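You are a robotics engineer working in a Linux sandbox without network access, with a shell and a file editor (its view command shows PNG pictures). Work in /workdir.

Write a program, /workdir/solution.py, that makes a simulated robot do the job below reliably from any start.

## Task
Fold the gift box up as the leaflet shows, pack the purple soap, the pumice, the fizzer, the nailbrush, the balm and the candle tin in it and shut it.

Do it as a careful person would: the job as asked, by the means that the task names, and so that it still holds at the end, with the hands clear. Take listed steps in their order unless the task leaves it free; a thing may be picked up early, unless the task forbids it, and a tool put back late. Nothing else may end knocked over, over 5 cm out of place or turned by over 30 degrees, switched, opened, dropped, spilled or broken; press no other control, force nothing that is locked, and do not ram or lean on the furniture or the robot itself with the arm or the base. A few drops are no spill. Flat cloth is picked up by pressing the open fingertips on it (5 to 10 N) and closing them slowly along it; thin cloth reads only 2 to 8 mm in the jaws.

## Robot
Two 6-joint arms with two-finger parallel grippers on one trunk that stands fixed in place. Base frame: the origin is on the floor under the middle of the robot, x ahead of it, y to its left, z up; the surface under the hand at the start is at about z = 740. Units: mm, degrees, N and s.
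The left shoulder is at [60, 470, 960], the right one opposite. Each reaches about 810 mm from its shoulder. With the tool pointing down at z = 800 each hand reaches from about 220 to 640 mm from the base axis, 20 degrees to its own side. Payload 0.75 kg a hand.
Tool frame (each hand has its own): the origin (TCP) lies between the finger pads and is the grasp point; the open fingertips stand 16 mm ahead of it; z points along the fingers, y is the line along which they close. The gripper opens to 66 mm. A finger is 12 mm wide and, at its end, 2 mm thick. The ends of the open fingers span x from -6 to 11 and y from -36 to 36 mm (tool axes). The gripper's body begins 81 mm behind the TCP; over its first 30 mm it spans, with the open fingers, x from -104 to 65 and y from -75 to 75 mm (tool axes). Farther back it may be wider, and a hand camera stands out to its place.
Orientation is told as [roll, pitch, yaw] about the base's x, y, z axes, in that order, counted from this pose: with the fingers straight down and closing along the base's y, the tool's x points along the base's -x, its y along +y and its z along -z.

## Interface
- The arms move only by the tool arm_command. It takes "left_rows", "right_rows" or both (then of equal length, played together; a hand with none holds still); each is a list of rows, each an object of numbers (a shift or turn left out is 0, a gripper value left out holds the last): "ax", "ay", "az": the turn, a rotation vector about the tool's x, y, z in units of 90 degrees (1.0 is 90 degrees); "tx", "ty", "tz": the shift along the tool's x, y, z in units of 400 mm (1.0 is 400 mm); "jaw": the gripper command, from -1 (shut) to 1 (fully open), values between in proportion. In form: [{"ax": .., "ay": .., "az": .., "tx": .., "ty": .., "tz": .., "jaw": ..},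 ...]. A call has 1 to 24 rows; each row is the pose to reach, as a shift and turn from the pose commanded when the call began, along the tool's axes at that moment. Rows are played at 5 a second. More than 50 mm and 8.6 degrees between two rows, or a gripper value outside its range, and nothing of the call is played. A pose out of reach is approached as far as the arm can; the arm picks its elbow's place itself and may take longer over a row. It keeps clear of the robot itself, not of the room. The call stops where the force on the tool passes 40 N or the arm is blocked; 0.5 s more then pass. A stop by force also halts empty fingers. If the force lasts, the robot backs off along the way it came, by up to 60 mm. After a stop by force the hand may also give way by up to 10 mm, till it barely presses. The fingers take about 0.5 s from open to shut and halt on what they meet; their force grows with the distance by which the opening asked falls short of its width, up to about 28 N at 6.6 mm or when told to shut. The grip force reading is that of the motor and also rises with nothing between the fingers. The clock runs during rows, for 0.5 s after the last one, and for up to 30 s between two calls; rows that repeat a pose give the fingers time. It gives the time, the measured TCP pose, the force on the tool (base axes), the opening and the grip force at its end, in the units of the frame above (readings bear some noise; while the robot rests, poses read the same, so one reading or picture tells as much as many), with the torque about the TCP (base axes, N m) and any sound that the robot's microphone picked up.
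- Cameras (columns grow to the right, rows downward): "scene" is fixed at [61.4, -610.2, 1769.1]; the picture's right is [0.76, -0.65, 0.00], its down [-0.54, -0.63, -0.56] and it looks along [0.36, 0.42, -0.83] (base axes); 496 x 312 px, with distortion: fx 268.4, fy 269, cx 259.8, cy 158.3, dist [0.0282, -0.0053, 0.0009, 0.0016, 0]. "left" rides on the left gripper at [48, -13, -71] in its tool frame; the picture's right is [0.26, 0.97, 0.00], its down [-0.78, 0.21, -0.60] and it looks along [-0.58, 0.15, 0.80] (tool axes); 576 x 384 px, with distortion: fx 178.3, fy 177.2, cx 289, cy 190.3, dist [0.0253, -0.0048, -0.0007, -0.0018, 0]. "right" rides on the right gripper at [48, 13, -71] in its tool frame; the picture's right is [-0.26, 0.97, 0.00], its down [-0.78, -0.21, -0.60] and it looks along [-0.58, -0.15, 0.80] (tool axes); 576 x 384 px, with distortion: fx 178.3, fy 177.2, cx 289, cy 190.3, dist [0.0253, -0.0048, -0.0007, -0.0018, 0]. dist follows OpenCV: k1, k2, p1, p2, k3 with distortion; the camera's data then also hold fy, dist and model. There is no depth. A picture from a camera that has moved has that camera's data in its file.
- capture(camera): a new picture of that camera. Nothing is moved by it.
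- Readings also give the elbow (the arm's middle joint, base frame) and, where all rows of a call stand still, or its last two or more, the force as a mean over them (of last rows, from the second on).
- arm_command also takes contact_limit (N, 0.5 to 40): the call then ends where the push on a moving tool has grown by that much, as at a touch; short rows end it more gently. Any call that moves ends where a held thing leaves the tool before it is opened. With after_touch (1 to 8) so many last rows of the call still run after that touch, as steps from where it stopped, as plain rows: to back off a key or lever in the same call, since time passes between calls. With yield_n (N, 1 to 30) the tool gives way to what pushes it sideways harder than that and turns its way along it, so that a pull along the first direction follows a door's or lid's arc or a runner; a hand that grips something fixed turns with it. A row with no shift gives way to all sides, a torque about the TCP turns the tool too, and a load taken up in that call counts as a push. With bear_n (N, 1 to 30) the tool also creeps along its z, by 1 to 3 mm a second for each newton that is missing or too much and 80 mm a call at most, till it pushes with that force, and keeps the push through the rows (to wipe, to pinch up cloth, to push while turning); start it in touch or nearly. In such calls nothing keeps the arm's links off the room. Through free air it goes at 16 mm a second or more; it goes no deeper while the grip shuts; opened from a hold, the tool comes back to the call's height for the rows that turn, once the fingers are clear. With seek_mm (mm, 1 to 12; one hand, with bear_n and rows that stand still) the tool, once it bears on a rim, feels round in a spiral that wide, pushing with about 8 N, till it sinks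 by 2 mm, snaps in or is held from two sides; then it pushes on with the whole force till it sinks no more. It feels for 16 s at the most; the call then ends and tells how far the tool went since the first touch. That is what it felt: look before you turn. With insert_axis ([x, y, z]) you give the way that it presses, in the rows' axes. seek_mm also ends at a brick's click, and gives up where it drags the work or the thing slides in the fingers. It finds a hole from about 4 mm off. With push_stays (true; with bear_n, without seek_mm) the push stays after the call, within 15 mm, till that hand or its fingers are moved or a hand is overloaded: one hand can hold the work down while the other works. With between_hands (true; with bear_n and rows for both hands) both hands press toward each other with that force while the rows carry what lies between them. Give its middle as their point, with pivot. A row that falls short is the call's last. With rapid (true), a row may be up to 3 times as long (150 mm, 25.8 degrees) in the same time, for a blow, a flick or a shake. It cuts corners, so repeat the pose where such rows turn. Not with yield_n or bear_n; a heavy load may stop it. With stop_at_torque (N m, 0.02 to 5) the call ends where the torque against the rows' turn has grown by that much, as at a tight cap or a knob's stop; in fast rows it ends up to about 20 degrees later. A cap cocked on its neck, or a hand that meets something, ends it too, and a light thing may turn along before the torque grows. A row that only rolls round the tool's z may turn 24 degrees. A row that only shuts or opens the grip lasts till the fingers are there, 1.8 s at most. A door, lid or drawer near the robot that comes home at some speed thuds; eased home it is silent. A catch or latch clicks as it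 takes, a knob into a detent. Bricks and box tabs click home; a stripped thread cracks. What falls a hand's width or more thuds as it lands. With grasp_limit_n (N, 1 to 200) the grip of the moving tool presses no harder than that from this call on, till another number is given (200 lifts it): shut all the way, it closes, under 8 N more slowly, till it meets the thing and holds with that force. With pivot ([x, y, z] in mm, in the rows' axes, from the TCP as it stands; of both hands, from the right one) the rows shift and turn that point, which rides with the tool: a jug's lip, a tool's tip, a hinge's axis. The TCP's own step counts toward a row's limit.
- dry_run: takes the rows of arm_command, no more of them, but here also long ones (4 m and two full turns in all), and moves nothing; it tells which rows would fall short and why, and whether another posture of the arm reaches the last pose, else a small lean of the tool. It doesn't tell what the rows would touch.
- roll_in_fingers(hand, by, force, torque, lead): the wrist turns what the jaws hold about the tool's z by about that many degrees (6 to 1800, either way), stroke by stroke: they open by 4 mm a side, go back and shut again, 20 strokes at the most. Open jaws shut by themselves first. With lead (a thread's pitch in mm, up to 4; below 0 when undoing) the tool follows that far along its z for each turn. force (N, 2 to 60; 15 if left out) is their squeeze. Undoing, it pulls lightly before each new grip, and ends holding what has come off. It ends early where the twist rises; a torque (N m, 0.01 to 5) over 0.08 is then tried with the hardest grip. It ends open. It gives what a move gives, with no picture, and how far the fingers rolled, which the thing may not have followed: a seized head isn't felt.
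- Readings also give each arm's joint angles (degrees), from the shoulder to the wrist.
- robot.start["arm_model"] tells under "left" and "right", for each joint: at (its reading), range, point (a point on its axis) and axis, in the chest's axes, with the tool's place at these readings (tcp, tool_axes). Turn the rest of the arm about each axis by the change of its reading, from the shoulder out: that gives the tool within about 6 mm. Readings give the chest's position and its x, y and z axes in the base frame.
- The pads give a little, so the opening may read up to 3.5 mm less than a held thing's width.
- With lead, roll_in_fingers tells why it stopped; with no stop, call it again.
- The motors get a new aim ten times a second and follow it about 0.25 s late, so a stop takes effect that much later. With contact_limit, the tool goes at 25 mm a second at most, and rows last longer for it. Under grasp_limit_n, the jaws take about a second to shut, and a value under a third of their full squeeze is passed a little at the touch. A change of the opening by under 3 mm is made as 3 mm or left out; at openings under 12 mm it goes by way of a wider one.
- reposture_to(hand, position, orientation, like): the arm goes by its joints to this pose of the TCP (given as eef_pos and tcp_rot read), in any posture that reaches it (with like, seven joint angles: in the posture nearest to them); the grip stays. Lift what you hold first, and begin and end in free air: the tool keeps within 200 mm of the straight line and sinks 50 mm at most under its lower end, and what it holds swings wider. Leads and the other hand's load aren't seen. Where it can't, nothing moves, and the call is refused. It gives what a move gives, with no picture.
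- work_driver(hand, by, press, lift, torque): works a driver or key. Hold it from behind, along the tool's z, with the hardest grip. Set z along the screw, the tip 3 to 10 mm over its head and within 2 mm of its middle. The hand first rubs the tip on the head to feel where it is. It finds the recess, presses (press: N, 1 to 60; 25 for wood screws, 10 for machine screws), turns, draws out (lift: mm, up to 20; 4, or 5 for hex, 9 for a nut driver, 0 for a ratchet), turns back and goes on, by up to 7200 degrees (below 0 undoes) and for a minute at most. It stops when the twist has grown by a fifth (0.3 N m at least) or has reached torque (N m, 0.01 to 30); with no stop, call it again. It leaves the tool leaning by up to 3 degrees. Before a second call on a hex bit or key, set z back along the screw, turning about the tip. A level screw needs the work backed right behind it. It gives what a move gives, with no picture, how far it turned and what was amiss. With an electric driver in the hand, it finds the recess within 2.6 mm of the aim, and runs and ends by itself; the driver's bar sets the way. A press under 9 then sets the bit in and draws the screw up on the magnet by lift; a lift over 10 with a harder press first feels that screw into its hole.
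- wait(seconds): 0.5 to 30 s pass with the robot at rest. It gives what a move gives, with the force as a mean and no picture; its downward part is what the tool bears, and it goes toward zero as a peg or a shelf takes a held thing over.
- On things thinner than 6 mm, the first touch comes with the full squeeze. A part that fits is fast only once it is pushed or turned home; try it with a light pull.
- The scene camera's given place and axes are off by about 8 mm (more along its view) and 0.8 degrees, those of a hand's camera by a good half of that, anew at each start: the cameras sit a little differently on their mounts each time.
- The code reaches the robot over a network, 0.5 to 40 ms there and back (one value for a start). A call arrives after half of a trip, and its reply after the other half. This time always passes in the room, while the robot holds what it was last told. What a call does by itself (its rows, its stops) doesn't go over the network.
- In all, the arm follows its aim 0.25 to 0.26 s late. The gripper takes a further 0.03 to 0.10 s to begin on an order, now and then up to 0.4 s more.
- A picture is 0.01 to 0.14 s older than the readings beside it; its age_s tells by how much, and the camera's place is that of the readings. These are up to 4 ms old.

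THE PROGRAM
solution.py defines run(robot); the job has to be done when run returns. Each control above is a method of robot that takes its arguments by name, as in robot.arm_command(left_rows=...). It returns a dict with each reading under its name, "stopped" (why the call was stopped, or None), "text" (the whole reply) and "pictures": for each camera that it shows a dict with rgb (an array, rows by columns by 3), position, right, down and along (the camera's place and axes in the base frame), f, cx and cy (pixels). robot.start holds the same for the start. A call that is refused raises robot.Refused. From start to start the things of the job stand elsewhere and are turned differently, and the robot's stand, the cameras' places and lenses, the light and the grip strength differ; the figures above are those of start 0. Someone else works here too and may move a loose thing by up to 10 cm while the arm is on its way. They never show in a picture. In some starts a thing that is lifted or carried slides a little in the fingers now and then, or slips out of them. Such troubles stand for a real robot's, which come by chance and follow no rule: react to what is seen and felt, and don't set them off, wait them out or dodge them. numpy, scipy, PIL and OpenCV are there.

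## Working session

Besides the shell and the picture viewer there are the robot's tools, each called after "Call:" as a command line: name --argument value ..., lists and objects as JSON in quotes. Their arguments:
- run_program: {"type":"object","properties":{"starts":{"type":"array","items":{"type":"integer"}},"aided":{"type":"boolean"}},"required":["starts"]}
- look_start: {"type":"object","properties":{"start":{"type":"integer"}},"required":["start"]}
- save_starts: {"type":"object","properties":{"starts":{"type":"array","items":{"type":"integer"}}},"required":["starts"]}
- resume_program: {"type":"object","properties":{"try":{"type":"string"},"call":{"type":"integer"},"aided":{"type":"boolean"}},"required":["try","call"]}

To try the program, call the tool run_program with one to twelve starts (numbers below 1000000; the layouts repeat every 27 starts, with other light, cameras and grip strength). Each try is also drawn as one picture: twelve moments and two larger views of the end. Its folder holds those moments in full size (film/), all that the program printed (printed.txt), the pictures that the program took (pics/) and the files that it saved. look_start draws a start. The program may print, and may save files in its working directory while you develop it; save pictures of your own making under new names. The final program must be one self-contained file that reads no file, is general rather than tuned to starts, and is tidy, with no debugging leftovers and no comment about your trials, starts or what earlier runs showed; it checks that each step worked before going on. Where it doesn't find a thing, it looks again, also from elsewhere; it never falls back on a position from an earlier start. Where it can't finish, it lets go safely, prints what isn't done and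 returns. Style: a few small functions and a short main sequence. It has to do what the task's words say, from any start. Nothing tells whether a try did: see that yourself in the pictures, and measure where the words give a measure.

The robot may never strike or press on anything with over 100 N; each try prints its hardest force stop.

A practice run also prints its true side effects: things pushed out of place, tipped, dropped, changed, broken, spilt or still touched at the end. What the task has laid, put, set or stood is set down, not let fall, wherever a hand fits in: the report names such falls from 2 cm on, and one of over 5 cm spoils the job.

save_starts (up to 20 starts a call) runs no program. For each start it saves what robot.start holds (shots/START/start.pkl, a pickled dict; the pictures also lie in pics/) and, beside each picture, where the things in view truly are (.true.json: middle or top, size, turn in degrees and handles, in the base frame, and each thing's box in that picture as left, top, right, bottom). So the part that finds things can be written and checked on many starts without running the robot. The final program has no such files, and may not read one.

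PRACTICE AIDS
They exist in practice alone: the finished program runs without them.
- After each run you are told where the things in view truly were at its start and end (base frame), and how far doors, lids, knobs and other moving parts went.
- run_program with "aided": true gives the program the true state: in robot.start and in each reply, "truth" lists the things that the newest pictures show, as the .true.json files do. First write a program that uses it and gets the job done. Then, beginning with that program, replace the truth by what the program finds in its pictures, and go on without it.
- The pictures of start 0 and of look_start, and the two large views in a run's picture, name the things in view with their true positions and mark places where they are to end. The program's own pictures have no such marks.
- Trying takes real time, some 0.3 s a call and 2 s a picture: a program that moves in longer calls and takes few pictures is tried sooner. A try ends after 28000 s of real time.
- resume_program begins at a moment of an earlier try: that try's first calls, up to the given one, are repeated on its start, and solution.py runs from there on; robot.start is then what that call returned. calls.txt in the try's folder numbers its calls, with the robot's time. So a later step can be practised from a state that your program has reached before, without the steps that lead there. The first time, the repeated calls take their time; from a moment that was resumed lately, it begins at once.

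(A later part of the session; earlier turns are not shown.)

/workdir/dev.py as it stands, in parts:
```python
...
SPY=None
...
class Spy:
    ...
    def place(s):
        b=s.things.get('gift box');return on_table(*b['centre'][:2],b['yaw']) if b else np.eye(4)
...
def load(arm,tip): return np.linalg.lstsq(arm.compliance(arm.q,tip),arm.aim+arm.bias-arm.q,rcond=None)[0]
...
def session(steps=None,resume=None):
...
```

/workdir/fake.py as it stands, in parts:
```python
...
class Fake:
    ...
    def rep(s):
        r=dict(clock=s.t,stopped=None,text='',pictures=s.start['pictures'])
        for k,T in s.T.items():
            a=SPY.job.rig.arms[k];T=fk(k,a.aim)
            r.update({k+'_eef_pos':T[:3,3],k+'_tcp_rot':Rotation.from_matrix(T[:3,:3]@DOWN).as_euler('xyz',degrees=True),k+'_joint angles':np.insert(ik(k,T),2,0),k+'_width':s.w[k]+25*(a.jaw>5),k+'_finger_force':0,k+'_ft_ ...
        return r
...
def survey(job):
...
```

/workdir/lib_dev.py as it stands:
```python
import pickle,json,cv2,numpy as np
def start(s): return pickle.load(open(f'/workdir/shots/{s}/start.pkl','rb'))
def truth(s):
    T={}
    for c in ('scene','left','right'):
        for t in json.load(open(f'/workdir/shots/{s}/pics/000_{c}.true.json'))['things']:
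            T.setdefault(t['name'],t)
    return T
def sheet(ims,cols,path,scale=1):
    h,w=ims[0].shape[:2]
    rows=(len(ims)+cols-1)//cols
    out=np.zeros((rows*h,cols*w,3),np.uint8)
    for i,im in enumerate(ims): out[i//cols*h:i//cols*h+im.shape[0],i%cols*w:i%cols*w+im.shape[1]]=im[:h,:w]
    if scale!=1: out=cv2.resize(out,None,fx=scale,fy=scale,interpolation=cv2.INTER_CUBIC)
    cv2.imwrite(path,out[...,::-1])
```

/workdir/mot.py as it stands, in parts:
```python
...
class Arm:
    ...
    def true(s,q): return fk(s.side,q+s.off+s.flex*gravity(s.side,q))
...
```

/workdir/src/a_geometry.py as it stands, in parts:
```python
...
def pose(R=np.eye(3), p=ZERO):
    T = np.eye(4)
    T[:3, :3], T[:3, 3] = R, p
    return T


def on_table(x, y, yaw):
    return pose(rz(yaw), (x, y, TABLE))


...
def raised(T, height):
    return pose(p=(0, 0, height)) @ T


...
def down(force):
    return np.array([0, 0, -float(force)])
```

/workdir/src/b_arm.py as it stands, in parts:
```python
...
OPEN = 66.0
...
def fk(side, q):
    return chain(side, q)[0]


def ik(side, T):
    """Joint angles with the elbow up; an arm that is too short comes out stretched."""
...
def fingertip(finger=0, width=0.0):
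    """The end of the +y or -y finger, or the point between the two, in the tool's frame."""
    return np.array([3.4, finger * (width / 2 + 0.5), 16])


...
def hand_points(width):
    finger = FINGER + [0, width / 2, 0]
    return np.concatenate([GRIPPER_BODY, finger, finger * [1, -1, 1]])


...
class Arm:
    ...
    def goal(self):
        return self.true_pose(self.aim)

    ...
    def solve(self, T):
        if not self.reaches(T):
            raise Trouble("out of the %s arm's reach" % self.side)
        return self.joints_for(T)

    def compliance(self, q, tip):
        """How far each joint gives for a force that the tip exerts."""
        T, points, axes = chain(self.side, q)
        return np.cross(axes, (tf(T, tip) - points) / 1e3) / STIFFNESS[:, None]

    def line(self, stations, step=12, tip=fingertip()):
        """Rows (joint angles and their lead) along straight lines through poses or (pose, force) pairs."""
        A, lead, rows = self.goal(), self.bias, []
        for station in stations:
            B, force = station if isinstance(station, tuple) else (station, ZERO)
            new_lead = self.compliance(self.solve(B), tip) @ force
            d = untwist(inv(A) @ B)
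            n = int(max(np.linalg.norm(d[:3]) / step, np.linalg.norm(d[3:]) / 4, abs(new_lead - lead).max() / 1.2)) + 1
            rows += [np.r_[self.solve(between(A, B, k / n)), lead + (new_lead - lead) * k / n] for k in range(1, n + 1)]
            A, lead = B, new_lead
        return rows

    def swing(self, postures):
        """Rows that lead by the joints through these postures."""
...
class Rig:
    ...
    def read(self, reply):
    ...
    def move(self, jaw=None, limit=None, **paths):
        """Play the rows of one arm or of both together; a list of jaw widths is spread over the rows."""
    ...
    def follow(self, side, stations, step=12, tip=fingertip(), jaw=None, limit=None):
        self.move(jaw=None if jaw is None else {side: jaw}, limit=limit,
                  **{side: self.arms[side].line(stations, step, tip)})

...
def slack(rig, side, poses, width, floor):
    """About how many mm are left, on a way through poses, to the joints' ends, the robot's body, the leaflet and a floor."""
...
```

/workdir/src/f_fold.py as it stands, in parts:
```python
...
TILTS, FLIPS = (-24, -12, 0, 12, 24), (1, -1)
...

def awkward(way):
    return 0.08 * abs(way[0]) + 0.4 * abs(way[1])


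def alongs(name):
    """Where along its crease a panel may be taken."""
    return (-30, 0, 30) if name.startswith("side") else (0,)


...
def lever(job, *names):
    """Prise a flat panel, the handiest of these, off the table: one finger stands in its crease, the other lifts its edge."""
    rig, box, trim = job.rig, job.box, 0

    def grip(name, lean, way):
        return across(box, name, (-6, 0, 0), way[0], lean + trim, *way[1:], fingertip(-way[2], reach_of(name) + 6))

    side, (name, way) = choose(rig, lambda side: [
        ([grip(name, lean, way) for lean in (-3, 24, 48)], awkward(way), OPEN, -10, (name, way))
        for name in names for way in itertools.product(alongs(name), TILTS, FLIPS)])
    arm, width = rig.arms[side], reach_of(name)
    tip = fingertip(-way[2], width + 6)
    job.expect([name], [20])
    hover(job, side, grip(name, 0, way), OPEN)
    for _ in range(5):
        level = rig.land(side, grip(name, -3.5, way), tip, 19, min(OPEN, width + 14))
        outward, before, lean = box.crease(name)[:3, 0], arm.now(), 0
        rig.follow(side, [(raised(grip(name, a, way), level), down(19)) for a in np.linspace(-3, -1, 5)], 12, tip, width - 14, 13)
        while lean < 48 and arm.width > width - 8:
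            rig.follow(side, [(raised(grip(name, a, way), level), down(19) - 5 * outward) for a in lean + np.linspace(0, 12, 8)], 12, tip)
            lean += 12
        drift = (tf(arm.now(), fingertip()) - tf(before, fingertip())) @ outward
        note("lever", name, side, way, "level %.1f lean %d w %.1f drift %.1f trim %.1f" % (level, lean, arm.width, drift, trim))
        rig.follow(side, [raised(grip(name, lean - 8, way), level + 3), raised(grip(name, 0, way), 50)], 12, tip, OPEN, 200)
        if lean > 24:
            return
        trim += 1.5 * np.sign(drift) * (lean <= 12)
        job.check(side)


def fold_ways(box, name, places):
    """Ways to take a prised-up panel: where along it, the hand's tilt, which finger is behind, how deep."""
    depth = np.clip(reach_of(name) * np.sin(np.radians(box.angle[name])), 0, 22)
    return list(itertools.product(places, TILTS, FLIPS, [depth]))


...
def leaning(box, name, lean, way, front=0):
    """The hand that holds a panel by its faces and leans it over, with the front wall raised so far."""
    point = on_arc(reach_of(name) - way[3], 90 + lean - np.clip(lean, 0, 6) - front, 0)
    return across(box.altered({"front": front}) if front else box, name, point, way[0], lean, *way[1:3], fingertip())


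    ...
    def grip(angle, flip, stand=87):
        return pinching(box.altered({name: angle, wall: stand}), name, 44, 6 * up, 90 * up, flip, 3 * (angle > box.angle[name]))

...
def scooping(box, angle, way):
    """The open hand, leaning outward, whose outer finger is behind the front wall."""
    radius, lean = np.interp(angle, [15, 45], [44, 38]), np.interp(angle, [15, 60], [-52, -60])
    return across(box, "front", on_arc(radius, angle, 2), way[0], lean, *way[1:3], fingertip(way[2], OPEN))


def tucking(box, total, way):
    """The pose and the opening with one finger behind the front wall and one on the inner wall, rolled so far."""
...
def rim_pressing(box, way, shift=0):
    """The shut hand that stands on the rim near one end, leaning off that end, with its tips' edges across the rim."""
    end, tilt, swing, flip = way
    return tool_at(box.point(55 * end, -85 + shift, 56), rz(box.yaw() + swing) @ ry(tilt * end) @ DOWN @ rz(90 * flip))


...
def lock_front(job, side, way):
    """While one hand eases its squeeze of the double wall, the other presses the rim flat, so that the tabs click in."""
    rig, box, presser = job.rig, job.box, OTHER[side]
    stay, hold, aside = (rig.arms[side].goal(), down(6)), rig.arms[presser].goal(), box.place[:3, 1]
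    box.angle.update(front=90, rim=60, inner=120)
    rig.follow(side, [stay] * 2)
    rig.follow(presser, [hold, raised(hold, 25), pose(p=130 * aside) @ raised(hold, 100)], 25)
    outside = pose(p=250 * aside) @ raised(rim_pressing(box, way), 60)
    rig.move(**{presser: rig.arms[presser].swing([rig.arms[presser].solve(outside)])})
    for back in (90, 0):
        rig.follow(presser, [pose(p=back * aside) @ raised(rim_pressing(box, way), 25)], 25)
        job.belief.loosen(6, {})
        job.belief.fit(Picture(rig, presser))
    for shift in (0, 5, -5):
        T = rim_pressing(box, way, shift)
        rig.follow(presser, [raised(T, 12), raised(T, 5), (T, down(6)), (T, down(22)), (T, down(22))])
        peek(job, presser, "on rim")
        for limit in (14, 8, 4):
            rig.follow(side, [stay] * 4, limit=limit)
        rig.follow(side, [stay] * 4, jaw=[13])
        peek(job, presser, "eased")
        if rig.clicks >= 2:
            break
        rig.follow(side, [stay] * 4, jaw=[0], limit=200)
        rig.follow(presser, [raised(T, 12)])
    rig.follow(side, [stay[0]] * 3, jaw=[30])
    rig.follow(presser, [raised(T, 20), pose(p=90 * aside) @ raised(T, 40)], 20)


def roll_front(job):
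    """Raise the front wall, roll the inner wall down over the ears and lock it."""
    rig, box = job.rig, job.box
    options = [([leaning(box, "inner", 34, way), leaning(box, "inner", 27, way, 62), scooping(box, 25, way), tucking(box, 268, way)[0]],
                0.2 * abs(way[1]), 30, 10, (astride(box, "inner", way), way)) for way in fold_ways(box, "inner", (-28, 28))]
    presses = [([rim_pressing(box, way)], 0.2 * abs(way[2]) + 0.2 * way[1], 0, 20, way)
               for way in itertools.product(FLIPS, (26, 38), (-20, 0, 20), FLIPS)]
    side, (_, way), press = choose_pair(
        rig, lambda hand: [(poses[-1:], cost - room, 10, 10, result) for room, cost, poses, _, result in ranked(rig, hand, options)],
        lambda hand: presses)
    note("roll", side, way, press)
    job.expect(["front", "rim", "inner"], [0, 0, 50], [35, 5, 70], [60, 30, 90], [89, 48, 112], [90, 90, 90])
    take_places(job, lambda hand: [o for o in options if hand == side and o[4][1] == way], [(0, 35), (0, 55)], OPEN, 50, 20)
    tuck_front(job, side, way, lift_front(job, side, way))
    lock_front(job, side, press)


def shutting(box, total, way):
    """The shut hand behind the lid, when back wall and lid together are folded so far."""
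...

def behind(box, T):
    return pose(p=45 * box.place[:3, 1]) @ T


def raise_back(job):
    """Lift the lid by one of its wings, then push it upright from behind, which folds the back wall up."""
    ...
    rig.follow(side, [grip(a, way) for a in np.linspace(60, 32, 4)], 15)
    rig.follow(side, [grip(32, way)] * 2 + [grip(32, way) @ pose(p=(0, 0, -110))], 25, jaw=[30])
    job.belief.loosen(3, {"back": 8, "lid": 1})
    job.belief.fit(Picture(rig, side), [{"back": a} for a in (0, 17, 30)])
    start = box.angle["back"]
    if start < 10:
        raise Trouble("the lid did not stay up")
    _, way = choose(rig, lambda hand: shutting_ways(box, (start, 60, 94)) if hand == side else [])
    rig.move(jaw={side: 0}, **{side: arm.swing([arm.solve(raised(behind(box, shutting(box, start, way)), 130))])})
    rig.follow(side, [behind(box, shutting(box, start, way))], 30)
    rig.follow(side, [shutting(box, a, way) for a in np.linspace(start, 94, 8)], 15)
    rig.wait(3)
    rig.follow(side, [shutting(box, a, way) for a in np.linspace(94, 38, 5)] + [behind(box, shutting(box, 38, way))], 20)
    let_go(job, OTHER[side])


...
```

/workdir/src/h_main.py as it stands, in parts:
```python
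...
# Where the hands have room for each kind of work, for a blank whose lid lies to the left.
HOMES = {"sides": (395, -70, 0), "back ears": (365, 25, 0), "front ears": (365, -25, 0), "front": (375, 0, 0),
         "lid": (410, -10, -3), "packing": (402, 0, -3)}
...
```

```bash
cd /workdir; python3 - <<'E'
from lib_dev import *
ims=[]
for s in (18,21,22,26,9,13):
    im=start(s)['pictures']['scene']['rgb'];im=cv2.resize(im[0:220,120:450],None,fx=1.9,fy=1.9,interpolation=cv2.INTER_CUBIC);cv2.putText(im,str(s),(5,25),0,1,(255,255,0),2);ims.append(im)
sheet(ims,3,'v/a.png',0.85)
print(truth(18).keys());print(json.load(open('shots/18/pics/000_scene.true.json')).keys())
E
```

```text
dict_keys(['gift box', 'purple soap', 'gift box inside', 'pumice', 'fizzer', 'nailbrush', 'balm', 'candle tin', 'gift box left lid wing', 'gift box left back ear', 'gift box lid', 'gift box front wall', 'gift box back wall', 'gift box wall top', 'gift box right front ear', 'gift box inner wall'])
dict_keys(['time_s', 'things'])
```

View /workdir/v/a.png

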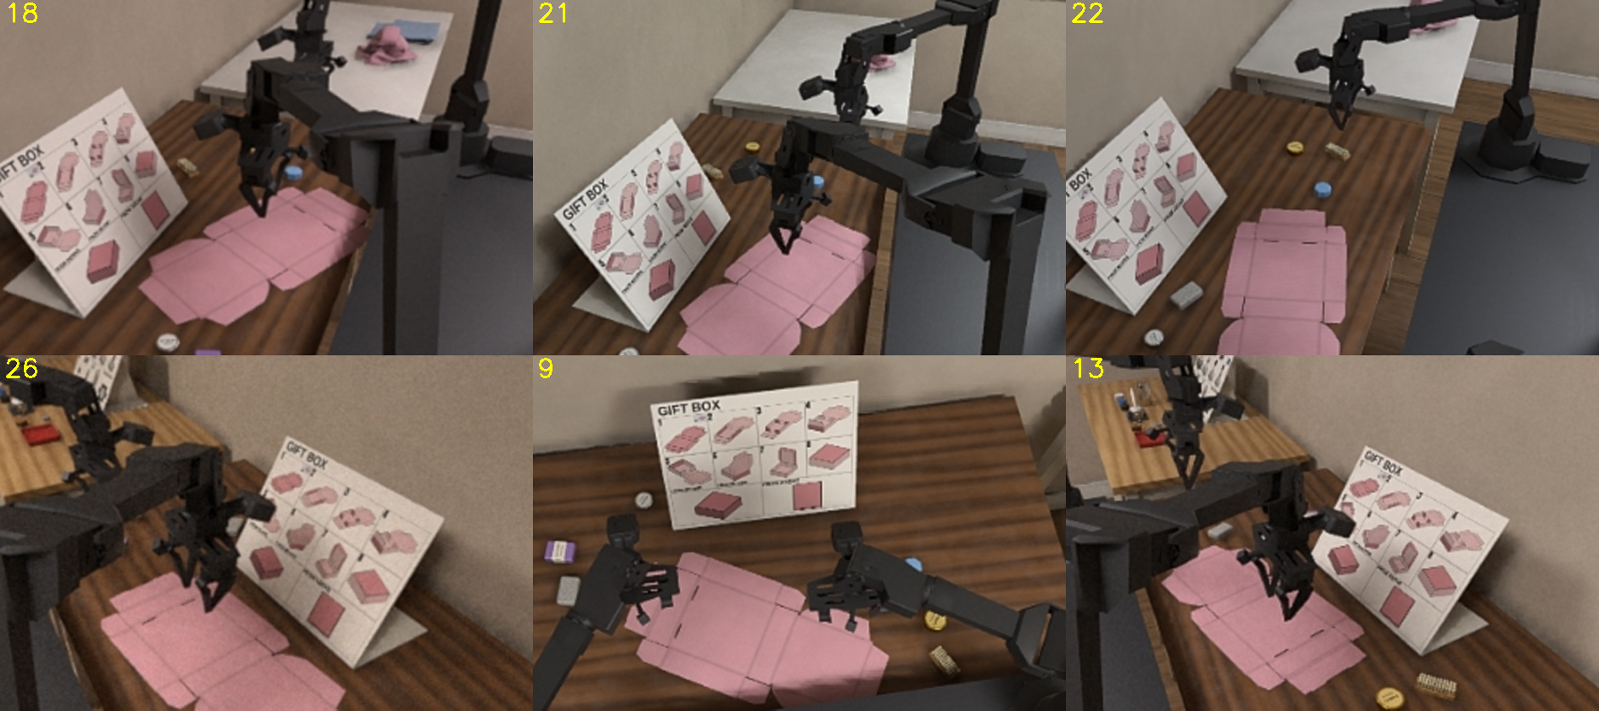

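```bash
cd /workdir; cat > /tmp/ed.py <<'E'
def sub(f,a,b,n=1):
    f='/workdir/'+f;s=open(f).read();assert s.count(a)>=1,(f,a);assert n==0 or s.count(a)==n,(f,a,s.count(a));open(f,'w').write(s.replace(a,b))
E
python3 - <<'E'
exec(open('/tmp/ed.py').read())
sub('src/b_arm.py','''    def line(self, stations''','''    def pressing(self, T, force):
        """Where the hand would go, were nothing there, when told to press at this pose."""
        q = ik(self.side, T)
        return fk(self.side, q + self.compliance(q, fingertip()) @ force)

    def line(self, stations''')
sub('src/f_fold.py','return 0.08 * abs(way[0]) + 0.4 * abs(way[1])','return (way[0] / 20) ** 2 + 0.4 * abs(way[1])')
sub('src/f_fold.py','return (-30, 0, 30) if','return (-60, -30, 0, 30, 60) if')
sub('src/f_fold.py','''        ([grip(name, lean, way) for lean in (-3, 24, 48)], awkward(way), OPEN, -10, (name, way))''','''        ([grip(name, -3, way), grip(name, 48, way), rig.arms[side].pressing(grip(name, 48, way), down(19))], awkward(way), OPEN, -35, (name, way))''')
sub('src/f_fold.py','''    presses = [([rim_pressing(box, way)], 0.2 * abs(way[2]) + 0.2 * way[1], 0, 20, way)
               for way in itertools.product(FLIPS, (26, 38), (-20, 0, 20), FLIPS)]
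''','''    presses = [(rim_pressing(box, way), way) for way in itertools.product(FLIPS, (26, 32, 38), (-20, 0, 20), FLIPS)]
''')
sub('src/f_fold.py','''        lambda hand: presses)''','''        lambda hand: [([T, rig.arms[hand].pressing(T, down(22))], 0.2 * abs(way[2]), 0, 0, way) for T, way in presses])''')
E
cat > /tmp/dbg.py <<'E'
import sys;sys.argv=['x']
exec(open('/workdir/fake.py').read())
os.chdir('/tmp/fk/0');s=SPY=Spy(Fake(0));job=s.job=Job(s);survey(job)
job.box.angle.update({k:90 for k in NAMES if 'ear' in k or 'side' in k},inner=20)
class Stop(Exception):pass
def take_places(job,options,spots,*a):
    raise Stop()
L=[]
note=lambda *a:L.append(' '.join(map(short,a)))
for x in (365,380,395,410,425):
  for y in (-40,0,40):
    job.box.place=on_table(x,y,0);L.clear()
    try: roll_front(job)
    except (Stop,NoRoom) as e: print(x,y,L,e)
E
python3 /tmp/dbg.py
```

```text
365 -40 ['right gap 9 room 30 4', 'roll right (28,24,-1,17) (-1,26,-20,-1)'] 
365 0 [] the two hands find no room
365 40 [] the two hands find no room
380 -40 ['right gap 13 room 30 7', 'roll right (28,12,-1,17) (-1,38,-20,-1)'] 
380 0 [] the two hands find no room
380 40 [] the two hands find no room
395 -40 ['right gap 14 room 30 18', 'roll right (28,12,-1,17) (-1,38,-20,1)'] 
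395 0 ['right gap 2 room 30 15', 'roll right (28,0,-1,17) (-1,38,0,1)'] 
395 40 [] the two hands find no room
410 -40 [] the two hands find no room
410 0 [] the two hands find no room
410 40 [] the two hands find no room
425 -40 [] the two hands find no room
425 0 [] the two hands find no room
425 40 [] the two hands find no room
```

```bash
cd /workdir; sed -i 's/box.point(55 \* end, -85 + shift, 56)/box.point(64 * end, -85 + shift, 56)/' src/f_fold.py; cat > /tmp/dbg.py <<'E'
import sys;sys.argv=['x']
exec(open('/workdir/fake.py').read())
os.chdir('/tmp/fk/0');s=SPY=Spy(Fake(0));job=s.job=Job(s);survey(job);rig,box=job.rig,job.box
job.box.angle.update({k:90 for k in NAMES if 'ear' in k or 'side' in k},inner=20)
for x in (365,385,405,425):
  for y in (-50,-10,30):
    box.place=on_table(x,y,0);o='%d %d W '%(x,y)
    for way in fold_ways(box,'inner',(28,)):
        if way[2]<0: o+='%d:%d '%(way[1],slack(rig,'right',[leaning(box, "inner", 34, way), leaning(box, "inner", 27, way, 62), scooping(box, 25, way), tucking(box, 268, way)[0]],30,10))
    o+=' P '
    for t in (20,29,38):
      for sw in (-60,-40,-20,0):
        o+='%d,%d:%d '%(t,sw,max(slack(rig,'left',[T,rig.arms['left'].pressing(T,down(22))],0,0) for f in FLIPS for T in [rim_pressing(box,(-1,t,sw,f))]))
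    print(o)
box.place=on_table(395,-10,0)
for wt in (-12,0,12,24):
  P=cKDTree(tf(tucking(box,268,(28,wt,-1,17))[0],hand_points(10)));o='worker tilt %d '%wt
  for t in (20,29,38):
      for sw in (-60,-40,-20,0):
        o+='%d,%d:%s '%(t,sw,'/'.join('%d'%min(P.query(tf(U,hand_points(0)))[0].min() for U in [T,rig.arms['left'].pressing(T,down(22))]) for f in FLIPS for T in [rim_pressing(box,(-1,t,sw,f))]))
  print(o)
E
python3 /tmp/dbg.py
```

```text
365 -50 W -24:-8 -12:23 0:27 12:22 24:12  P 20,-60:22 20,-40:14 20,-20:0 20,0:-22 29,-60:27 29,-40:4 29,-20:-8 29,0:-14 38,-60:21 38,-40:-2 38,-20:-16 38,0:-8 
365 -10 W -24:-12 -12:23 0:27 12:10 24:-5  P 20,-60:30 20,-40:13 20,-20:4 20,0:6 29,-60:27 29,-40:4 29,-20:-7 29,0:-6 38,-60:12 38,-40:-2 38,-20:-2 38,0:-10 
365 30 W -24:-16 -12:23 0:4 12:-12 24:-34  P 20,-60:30 20,-40:13 20,-20:5 20,0:7 29,-60:27 29,-40:4 29,-20:-7 29,0:-6 38,-60:1 38,-40:-2 38,-20:-18 38,0:-15 
385 -50 W -24:-4 -12:23 0:27 12:22 24:-5  P 20,-60:14 20,-40:6 20,-20:-6 20,0:-28 29,-60:30 29,-40:23 29,-20:6 29,0:-19 38,-60:26 38,-40:17 38,-20:2 38,0:-12 
385 -10 W -24:-8 -12:23 0:25 12:-6 24:-19  P 20,-60:30 20,-40:30 20,-20:23 20,0:6 29,-60:30 29,-40:23 29,-20:11 29,0:7 38,-60:13 38,-40:17 38,-20:3 38,0:3 
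385 30 W -24:-11 -12:20 0:0 12:-25 24:-48  P 20,-60:30 20,-40:30 20,-20:23 20,0:26 29,-60:30 29,-40:23 29,-20:11 29,0:13 38,-60:2 38,-40:17 38,-20:1 38,0:4 
405 -50 W -24:0 -12:23 0:27 12:12 24:-7  P 20,-60:4 20,-40:0 20,-20:-12 20,0:-34 29,-60:30 29,-40:24 29,-20:0 29,0:-24 38,-60:29 38,-40:30 38,-20:13 38,0:-16 
405 -10 W -24:-4 -12:23 0:12 12:-8 24:-33  P 20,-60:30 20,-40:30 20,-20:23 20,0:-3 29,-60:30 29,-40:30 29,-20:30 29,0:8 38,-60:15 38,-40:30 38,-20:19 38,0:4 
405 30 W -24:-7 -12:9 0:-12 12:-38 24:-61  P 20,-60:30 20,-40:30 20,-20:30 20,0:30 29,-60:30 29,-40:30 29,-20:30 29,0:30 38,-60:4 38,-40:26 38,-20:19 38,0:23 
425 -50 W -24:3 -12:23 0:27 12:-6 24:-22  P 20,-60:0 20,-40:-5 20,-20:-20 20,0:-41 29,-60:24 29,-40:16 29,-20:-3 29,0:-30 38,-60:30 38,-40:30 38,-20:7 38,0:-21 
425 -10 W -24:0 -12:23 0:-3 12:-22 24:-48  P 20,-60:30 20,-40:29 20,-20:15 20,0:-4 29,-60:30 29,-40:30 29,-20:30 29,0:0 38,-60:18 38,-40:30 38,-20:30 38,0:-2 
425 30 W -24:-2 -12:-7 0:-24 12:-51 24:-75  P 20,-60:30 20,-40:30 20,-20:30 20,0:29 29,-60:30 29,-40:30 29,-20:30 29,0:30 38,-60:7 38,-40:26 38,-20:30 38,0:30 
worker tilt -12 20,-60:2/2 20,-40:1/3 20,-20:3/1 20,0:1/3 29,-60:2/1 29,-40:2/2 29,-20:4/5 29,0:6/5 38,-60:4/2 38,-40:5/4 38,-20:13/13 38,0:14/13 
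worker tilt 0 20,-60:4/1 20,-40:1/2 20,-20:2/2 20,0:1/3 29,-60:10/6 29,-40:9/7 29,-20:12/8 29,0:15/14 38,-60:18/12 38,-40:20/16 38,-20:25/24 38,0:32/32 
worker tilt 12 20,-60:8/6 20,-40:13/8 20,-20:12/11 20,0:15/15 29,-60:20/22 29,-40:26/23 29,-20:29/27 29,0:33/33 38,-60:33/31 38,-40:40/36 38,-20:45/44 38,0:51/50 
worker tilt 24 20,-60:27/23 20,-40:33/28 20,-20:31/29 20,0:35/35 29,-60:37/40 29,-40:45/41 29,-20:48/45 29,0:53/53 38,-60:47/51 38,-40:59/55 38,-20:64/62 38,0:70/70 
```

```bash
cd /workdir; python3 - <<'E'
exec(open('/tmp/ed.py').read())
sub('src/f_fold.py','itertools.product(FLIPS, (26, 32, 38), (-20, 0, 20), FLIPS)','itertools.product(FLIPS, (30, 38), range(-40, 41, 20), FLIPS)')
sub('src/h_main.py','"front": (375, 0, 0)','"front": (398, -45, 0)')
E
cat > solution.py <<'E'
exec(open('/workdir/dev.py').read())
run=session([Job.survey,clear_table])
E
(python3 fake.py 0 1 2 3 4 9 12 > /tmp/f1.txt 2>&1 &  python3 fake.py 17 19 20 23 24 25 > /tmp/f2.txt 2>&1; wait) ; cat /tmp/f1.txt /tmp/f2.txt | uniq | grep -v "WARN GAP shut"
```

```text
0 DONE t=1072 cpu=10
   carries: ['fold in the back ear+', 'roll the front wall', 'pack pumice'] parked 3
1 DONE t=1116 cpu=11
   carries: ['fold in the back ear+', 'roll the front wall', 'pack pumice'] parked 5
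2 DONE t=1076 cpu=10
   carries: ['fold in the back ear+', 'roll the front wall', 'pack pumice'] parked 4
    279  573 TROUBLE out of the left arm's reach
3 DONE t=1142 cpu=11
   carries: ['fold in the back ear+', 'roll the front wall', 'fold up the wing+', 'pack pumice'] parked 5
4 DONE t=1073 cpu=10
   carries: ['fold in the back ear+', 'roll the front wall'] parked 4
9 DONE t=1107 cpu=10
   carries: ['fold in the back ear-', 'roll the front wall', 'fold up the wing-', 'pack candle tin'] parked 4
12 DONE t=1038 cpu=10
   carries: ['fold in the back ear+', 'roll the front wall'] parked 4
    271  537 TROUBLE out of the left arm's reach
17 DONE t=1097 cpu=12
   carries: ['fold in the back ear-', 'roll the front wall', 'pack nailbrush'] parked 5
    293  575 TROUBLE out of the right arm's reach
19 DONE t=1070 cpu=10
   carries: ['fold in the back ear+', 'roll the front wall', 'pack pumice'] parked 4
20 DONE t=1034 cpu=9
   carries: ['fold in the back ear+', 'roll the front wall', 'pack pumice'] parked 3
    260  534 TROUBLE out of the left arm's reach
23 DONE t=1117 cpu=11
   carries: ['fold in the back ear+', 'roll the front wall', 'fold up the wing+', 'pack pumice'] parked 5
24 DONE t=1064 cpu=10
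   carries: ['fold in the back ear-', 'roll the front wall', 'pack nailbrush'] parked 4
25 DONE t=1153 cpu=11
   carries: ['fold in the back ear+', 'fold in the front ear+', 'roll the front wall', 'pack pumice'] parked 5
```

```bash
cd /workdir; python3 - <<'E'
exec(open('/tmp/ed.py').read())
sub('src/f_fold.py','''    outside = pose(p=250 * aside) @ raised(rim_pressing(box, way), 60)
    rig.move(**{presser: rig.arms[presser].swing([rig.arms[presser].solve(outside)])})
    for back in (90, 0):
        rig.follow(presser, [pose(p=back * aside) @ raised(rim_pressing(box, way), 25)], 25)
''','''    rig.move(**{presser: rig.arms[presser].swing([rig.arms[presser].solve(inside(box, rim_pressing(box, way), 170, 60))])})
    for back in (90, 0):
        rig.follow(presser, [inside(box, rim_pressing(box, way), back, 25)], 25)
''')
sub('src/f_fold.py','''    stay, hold, aside = (rig.arms[side].goal(), down(6)), rig.arms[presser].goal(), box.place[:3, 1]
''','''    stay, hold = (rig.arms[side].goal(), down(6)), rig.arms[presser].goal()
''')
sub('src/f_fold.py','pose(p=130 * aside) @ raised(hold, 100)], 25)','inside(box, hold, 70, 100)], 25)')
sub('src/f_fold.py','pose(p=90 * aside) @ raised(T, 40)], 20)','inside(box, T, 90, 40)], 20)')
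sub('src/f_fold.py','''def behind(box, T):
    return pose(p=45 * box.place[:3, 1]) @ T


''','')
sub('src/f_fold.py','''def awkward(way):''','''def behind(box, T, back=45, up=0):
    """A pose shifted toward the lid's end of the box, and up."""
    return pose(p=box.place[:3, :3] @ (0, back, up)) @ T


def awkward(way):''')
sub('src/f_fold.py','inside(box,','behind(box,',0)
sub('src/f_fold.py','raised(behind(box, shutting(box, start, way)), 130)','behind(box, shutting(box, start, way), 45, 130)')
sub('src/f_fold.py','[([T, rig.arms[hand].pressing(T, down(22))], 0.2','[([behind(box, T, 170, 60), T, rig.arms[hand].pressing(T, down(22))], 0.2')
E
(python3 fake.py 0 2 12 > /tmp/f1.txt 2>&1 &  python3 fake.py 17 20 > /tmp/f2.txt 2>&1; wait) ; cat /tmp/f1.txt /tmp/f2.txt | uniq | grep -v "WARN GAP shut"; grep -h "roll " /tmp/fk/{0,2,12,17,20}/log.txt | cut -c1-100
```

```text
0 DONE t=1071 cpu=9
   carries: ['fold in the back ear+', 'roll the front wall', 'pack pumice'] parked 3
2 DONE t=1092 cpu=10
   carries: ['fold in the back ear+', 'roll the front wall', 'pack pumice'] parked 4
12 DONE t=1069 cpu=11
   carries: ['fold in the back ear+', 'roll the front wall', 'pack pumice'] parked 4
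17 DONE t=1117 cpu=12
   carries: ['fold in the back ear-', 'roll the front wall', 'pack nailbrush'] parked 5
20 DONE t=1050 cpu=10
   carries: ['fold in the back ear+', 'roll the front wall', 'pack pumice'] parked 3
 224  465 == roll the front wall | box (357,22,1) inner=20 s+=90 be+=90 fe+=90 s-=90 be-=90 fe-=90
 234  485 == roll the front wall | box (408,-54,4) inner=20 s+=90 be+=90 fe+=90 s-=90 be-=90 fe-=90
 234  485 roll right (28,12,-1,17) (-1,38,-40,-1)
 242  493 == roll the front wall | box (345,9,6) inner=20 s+=90 be+=90 fe+=90 s-=90 be-=90 fe-=90
 252  513 == roll the front wall | box (403,-39,3) inner=20 s+=90 be+=90 fe+=90 s-=90 be-=90 fe-=90
 252  513 roll right (28,0,-1,17) (-1,38,-20,1)
 239  477 == roll the front wall | box (363,10,-0) inner=20 s+=90 be+=90 fe+=90 s-=90 be-=90 fe-=90
 249  497 == roll the front wall | box (410,-54,-1) inner=20 s+=90 be+=90 fe+=90 s-=90 be-=90 fe-=90
 249  497 roll right (28,0,-1,17) (-1,38,-20,1)
 255  494 == roll the front wall | box (351,-29,-177) inner=20 s+=90 be+=90 fe+=90 s-=90 be-=90 fe-=
 266  516 == roll the front wall | box (408,36,-176) inner=20 s+=90 be+=90 fe+=90 s-=90 be-=90 fe-=9
 266  516 roll left (-28,0,1,17) (1,38,20,1)
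 223  451 == roll the front wall | box (345,9,6) inner=20 s+=90 be+=90 fe+=90 s-=90 be-=90 fe-=90
 233  471 == roll the front wall | box (403,-39,3) inner=20 s+=90 be+=90 fe+=90 s-=90 be-=90 fe-=90
 233  471 roll right (28,0,-1,17) (-1,38,-20,1)
```

```bash
cd /workdir; cat > solution.py <<'E'
exec(open('/workdir/dev.py').read())
run=session()
E
```

```text
(no output)
```

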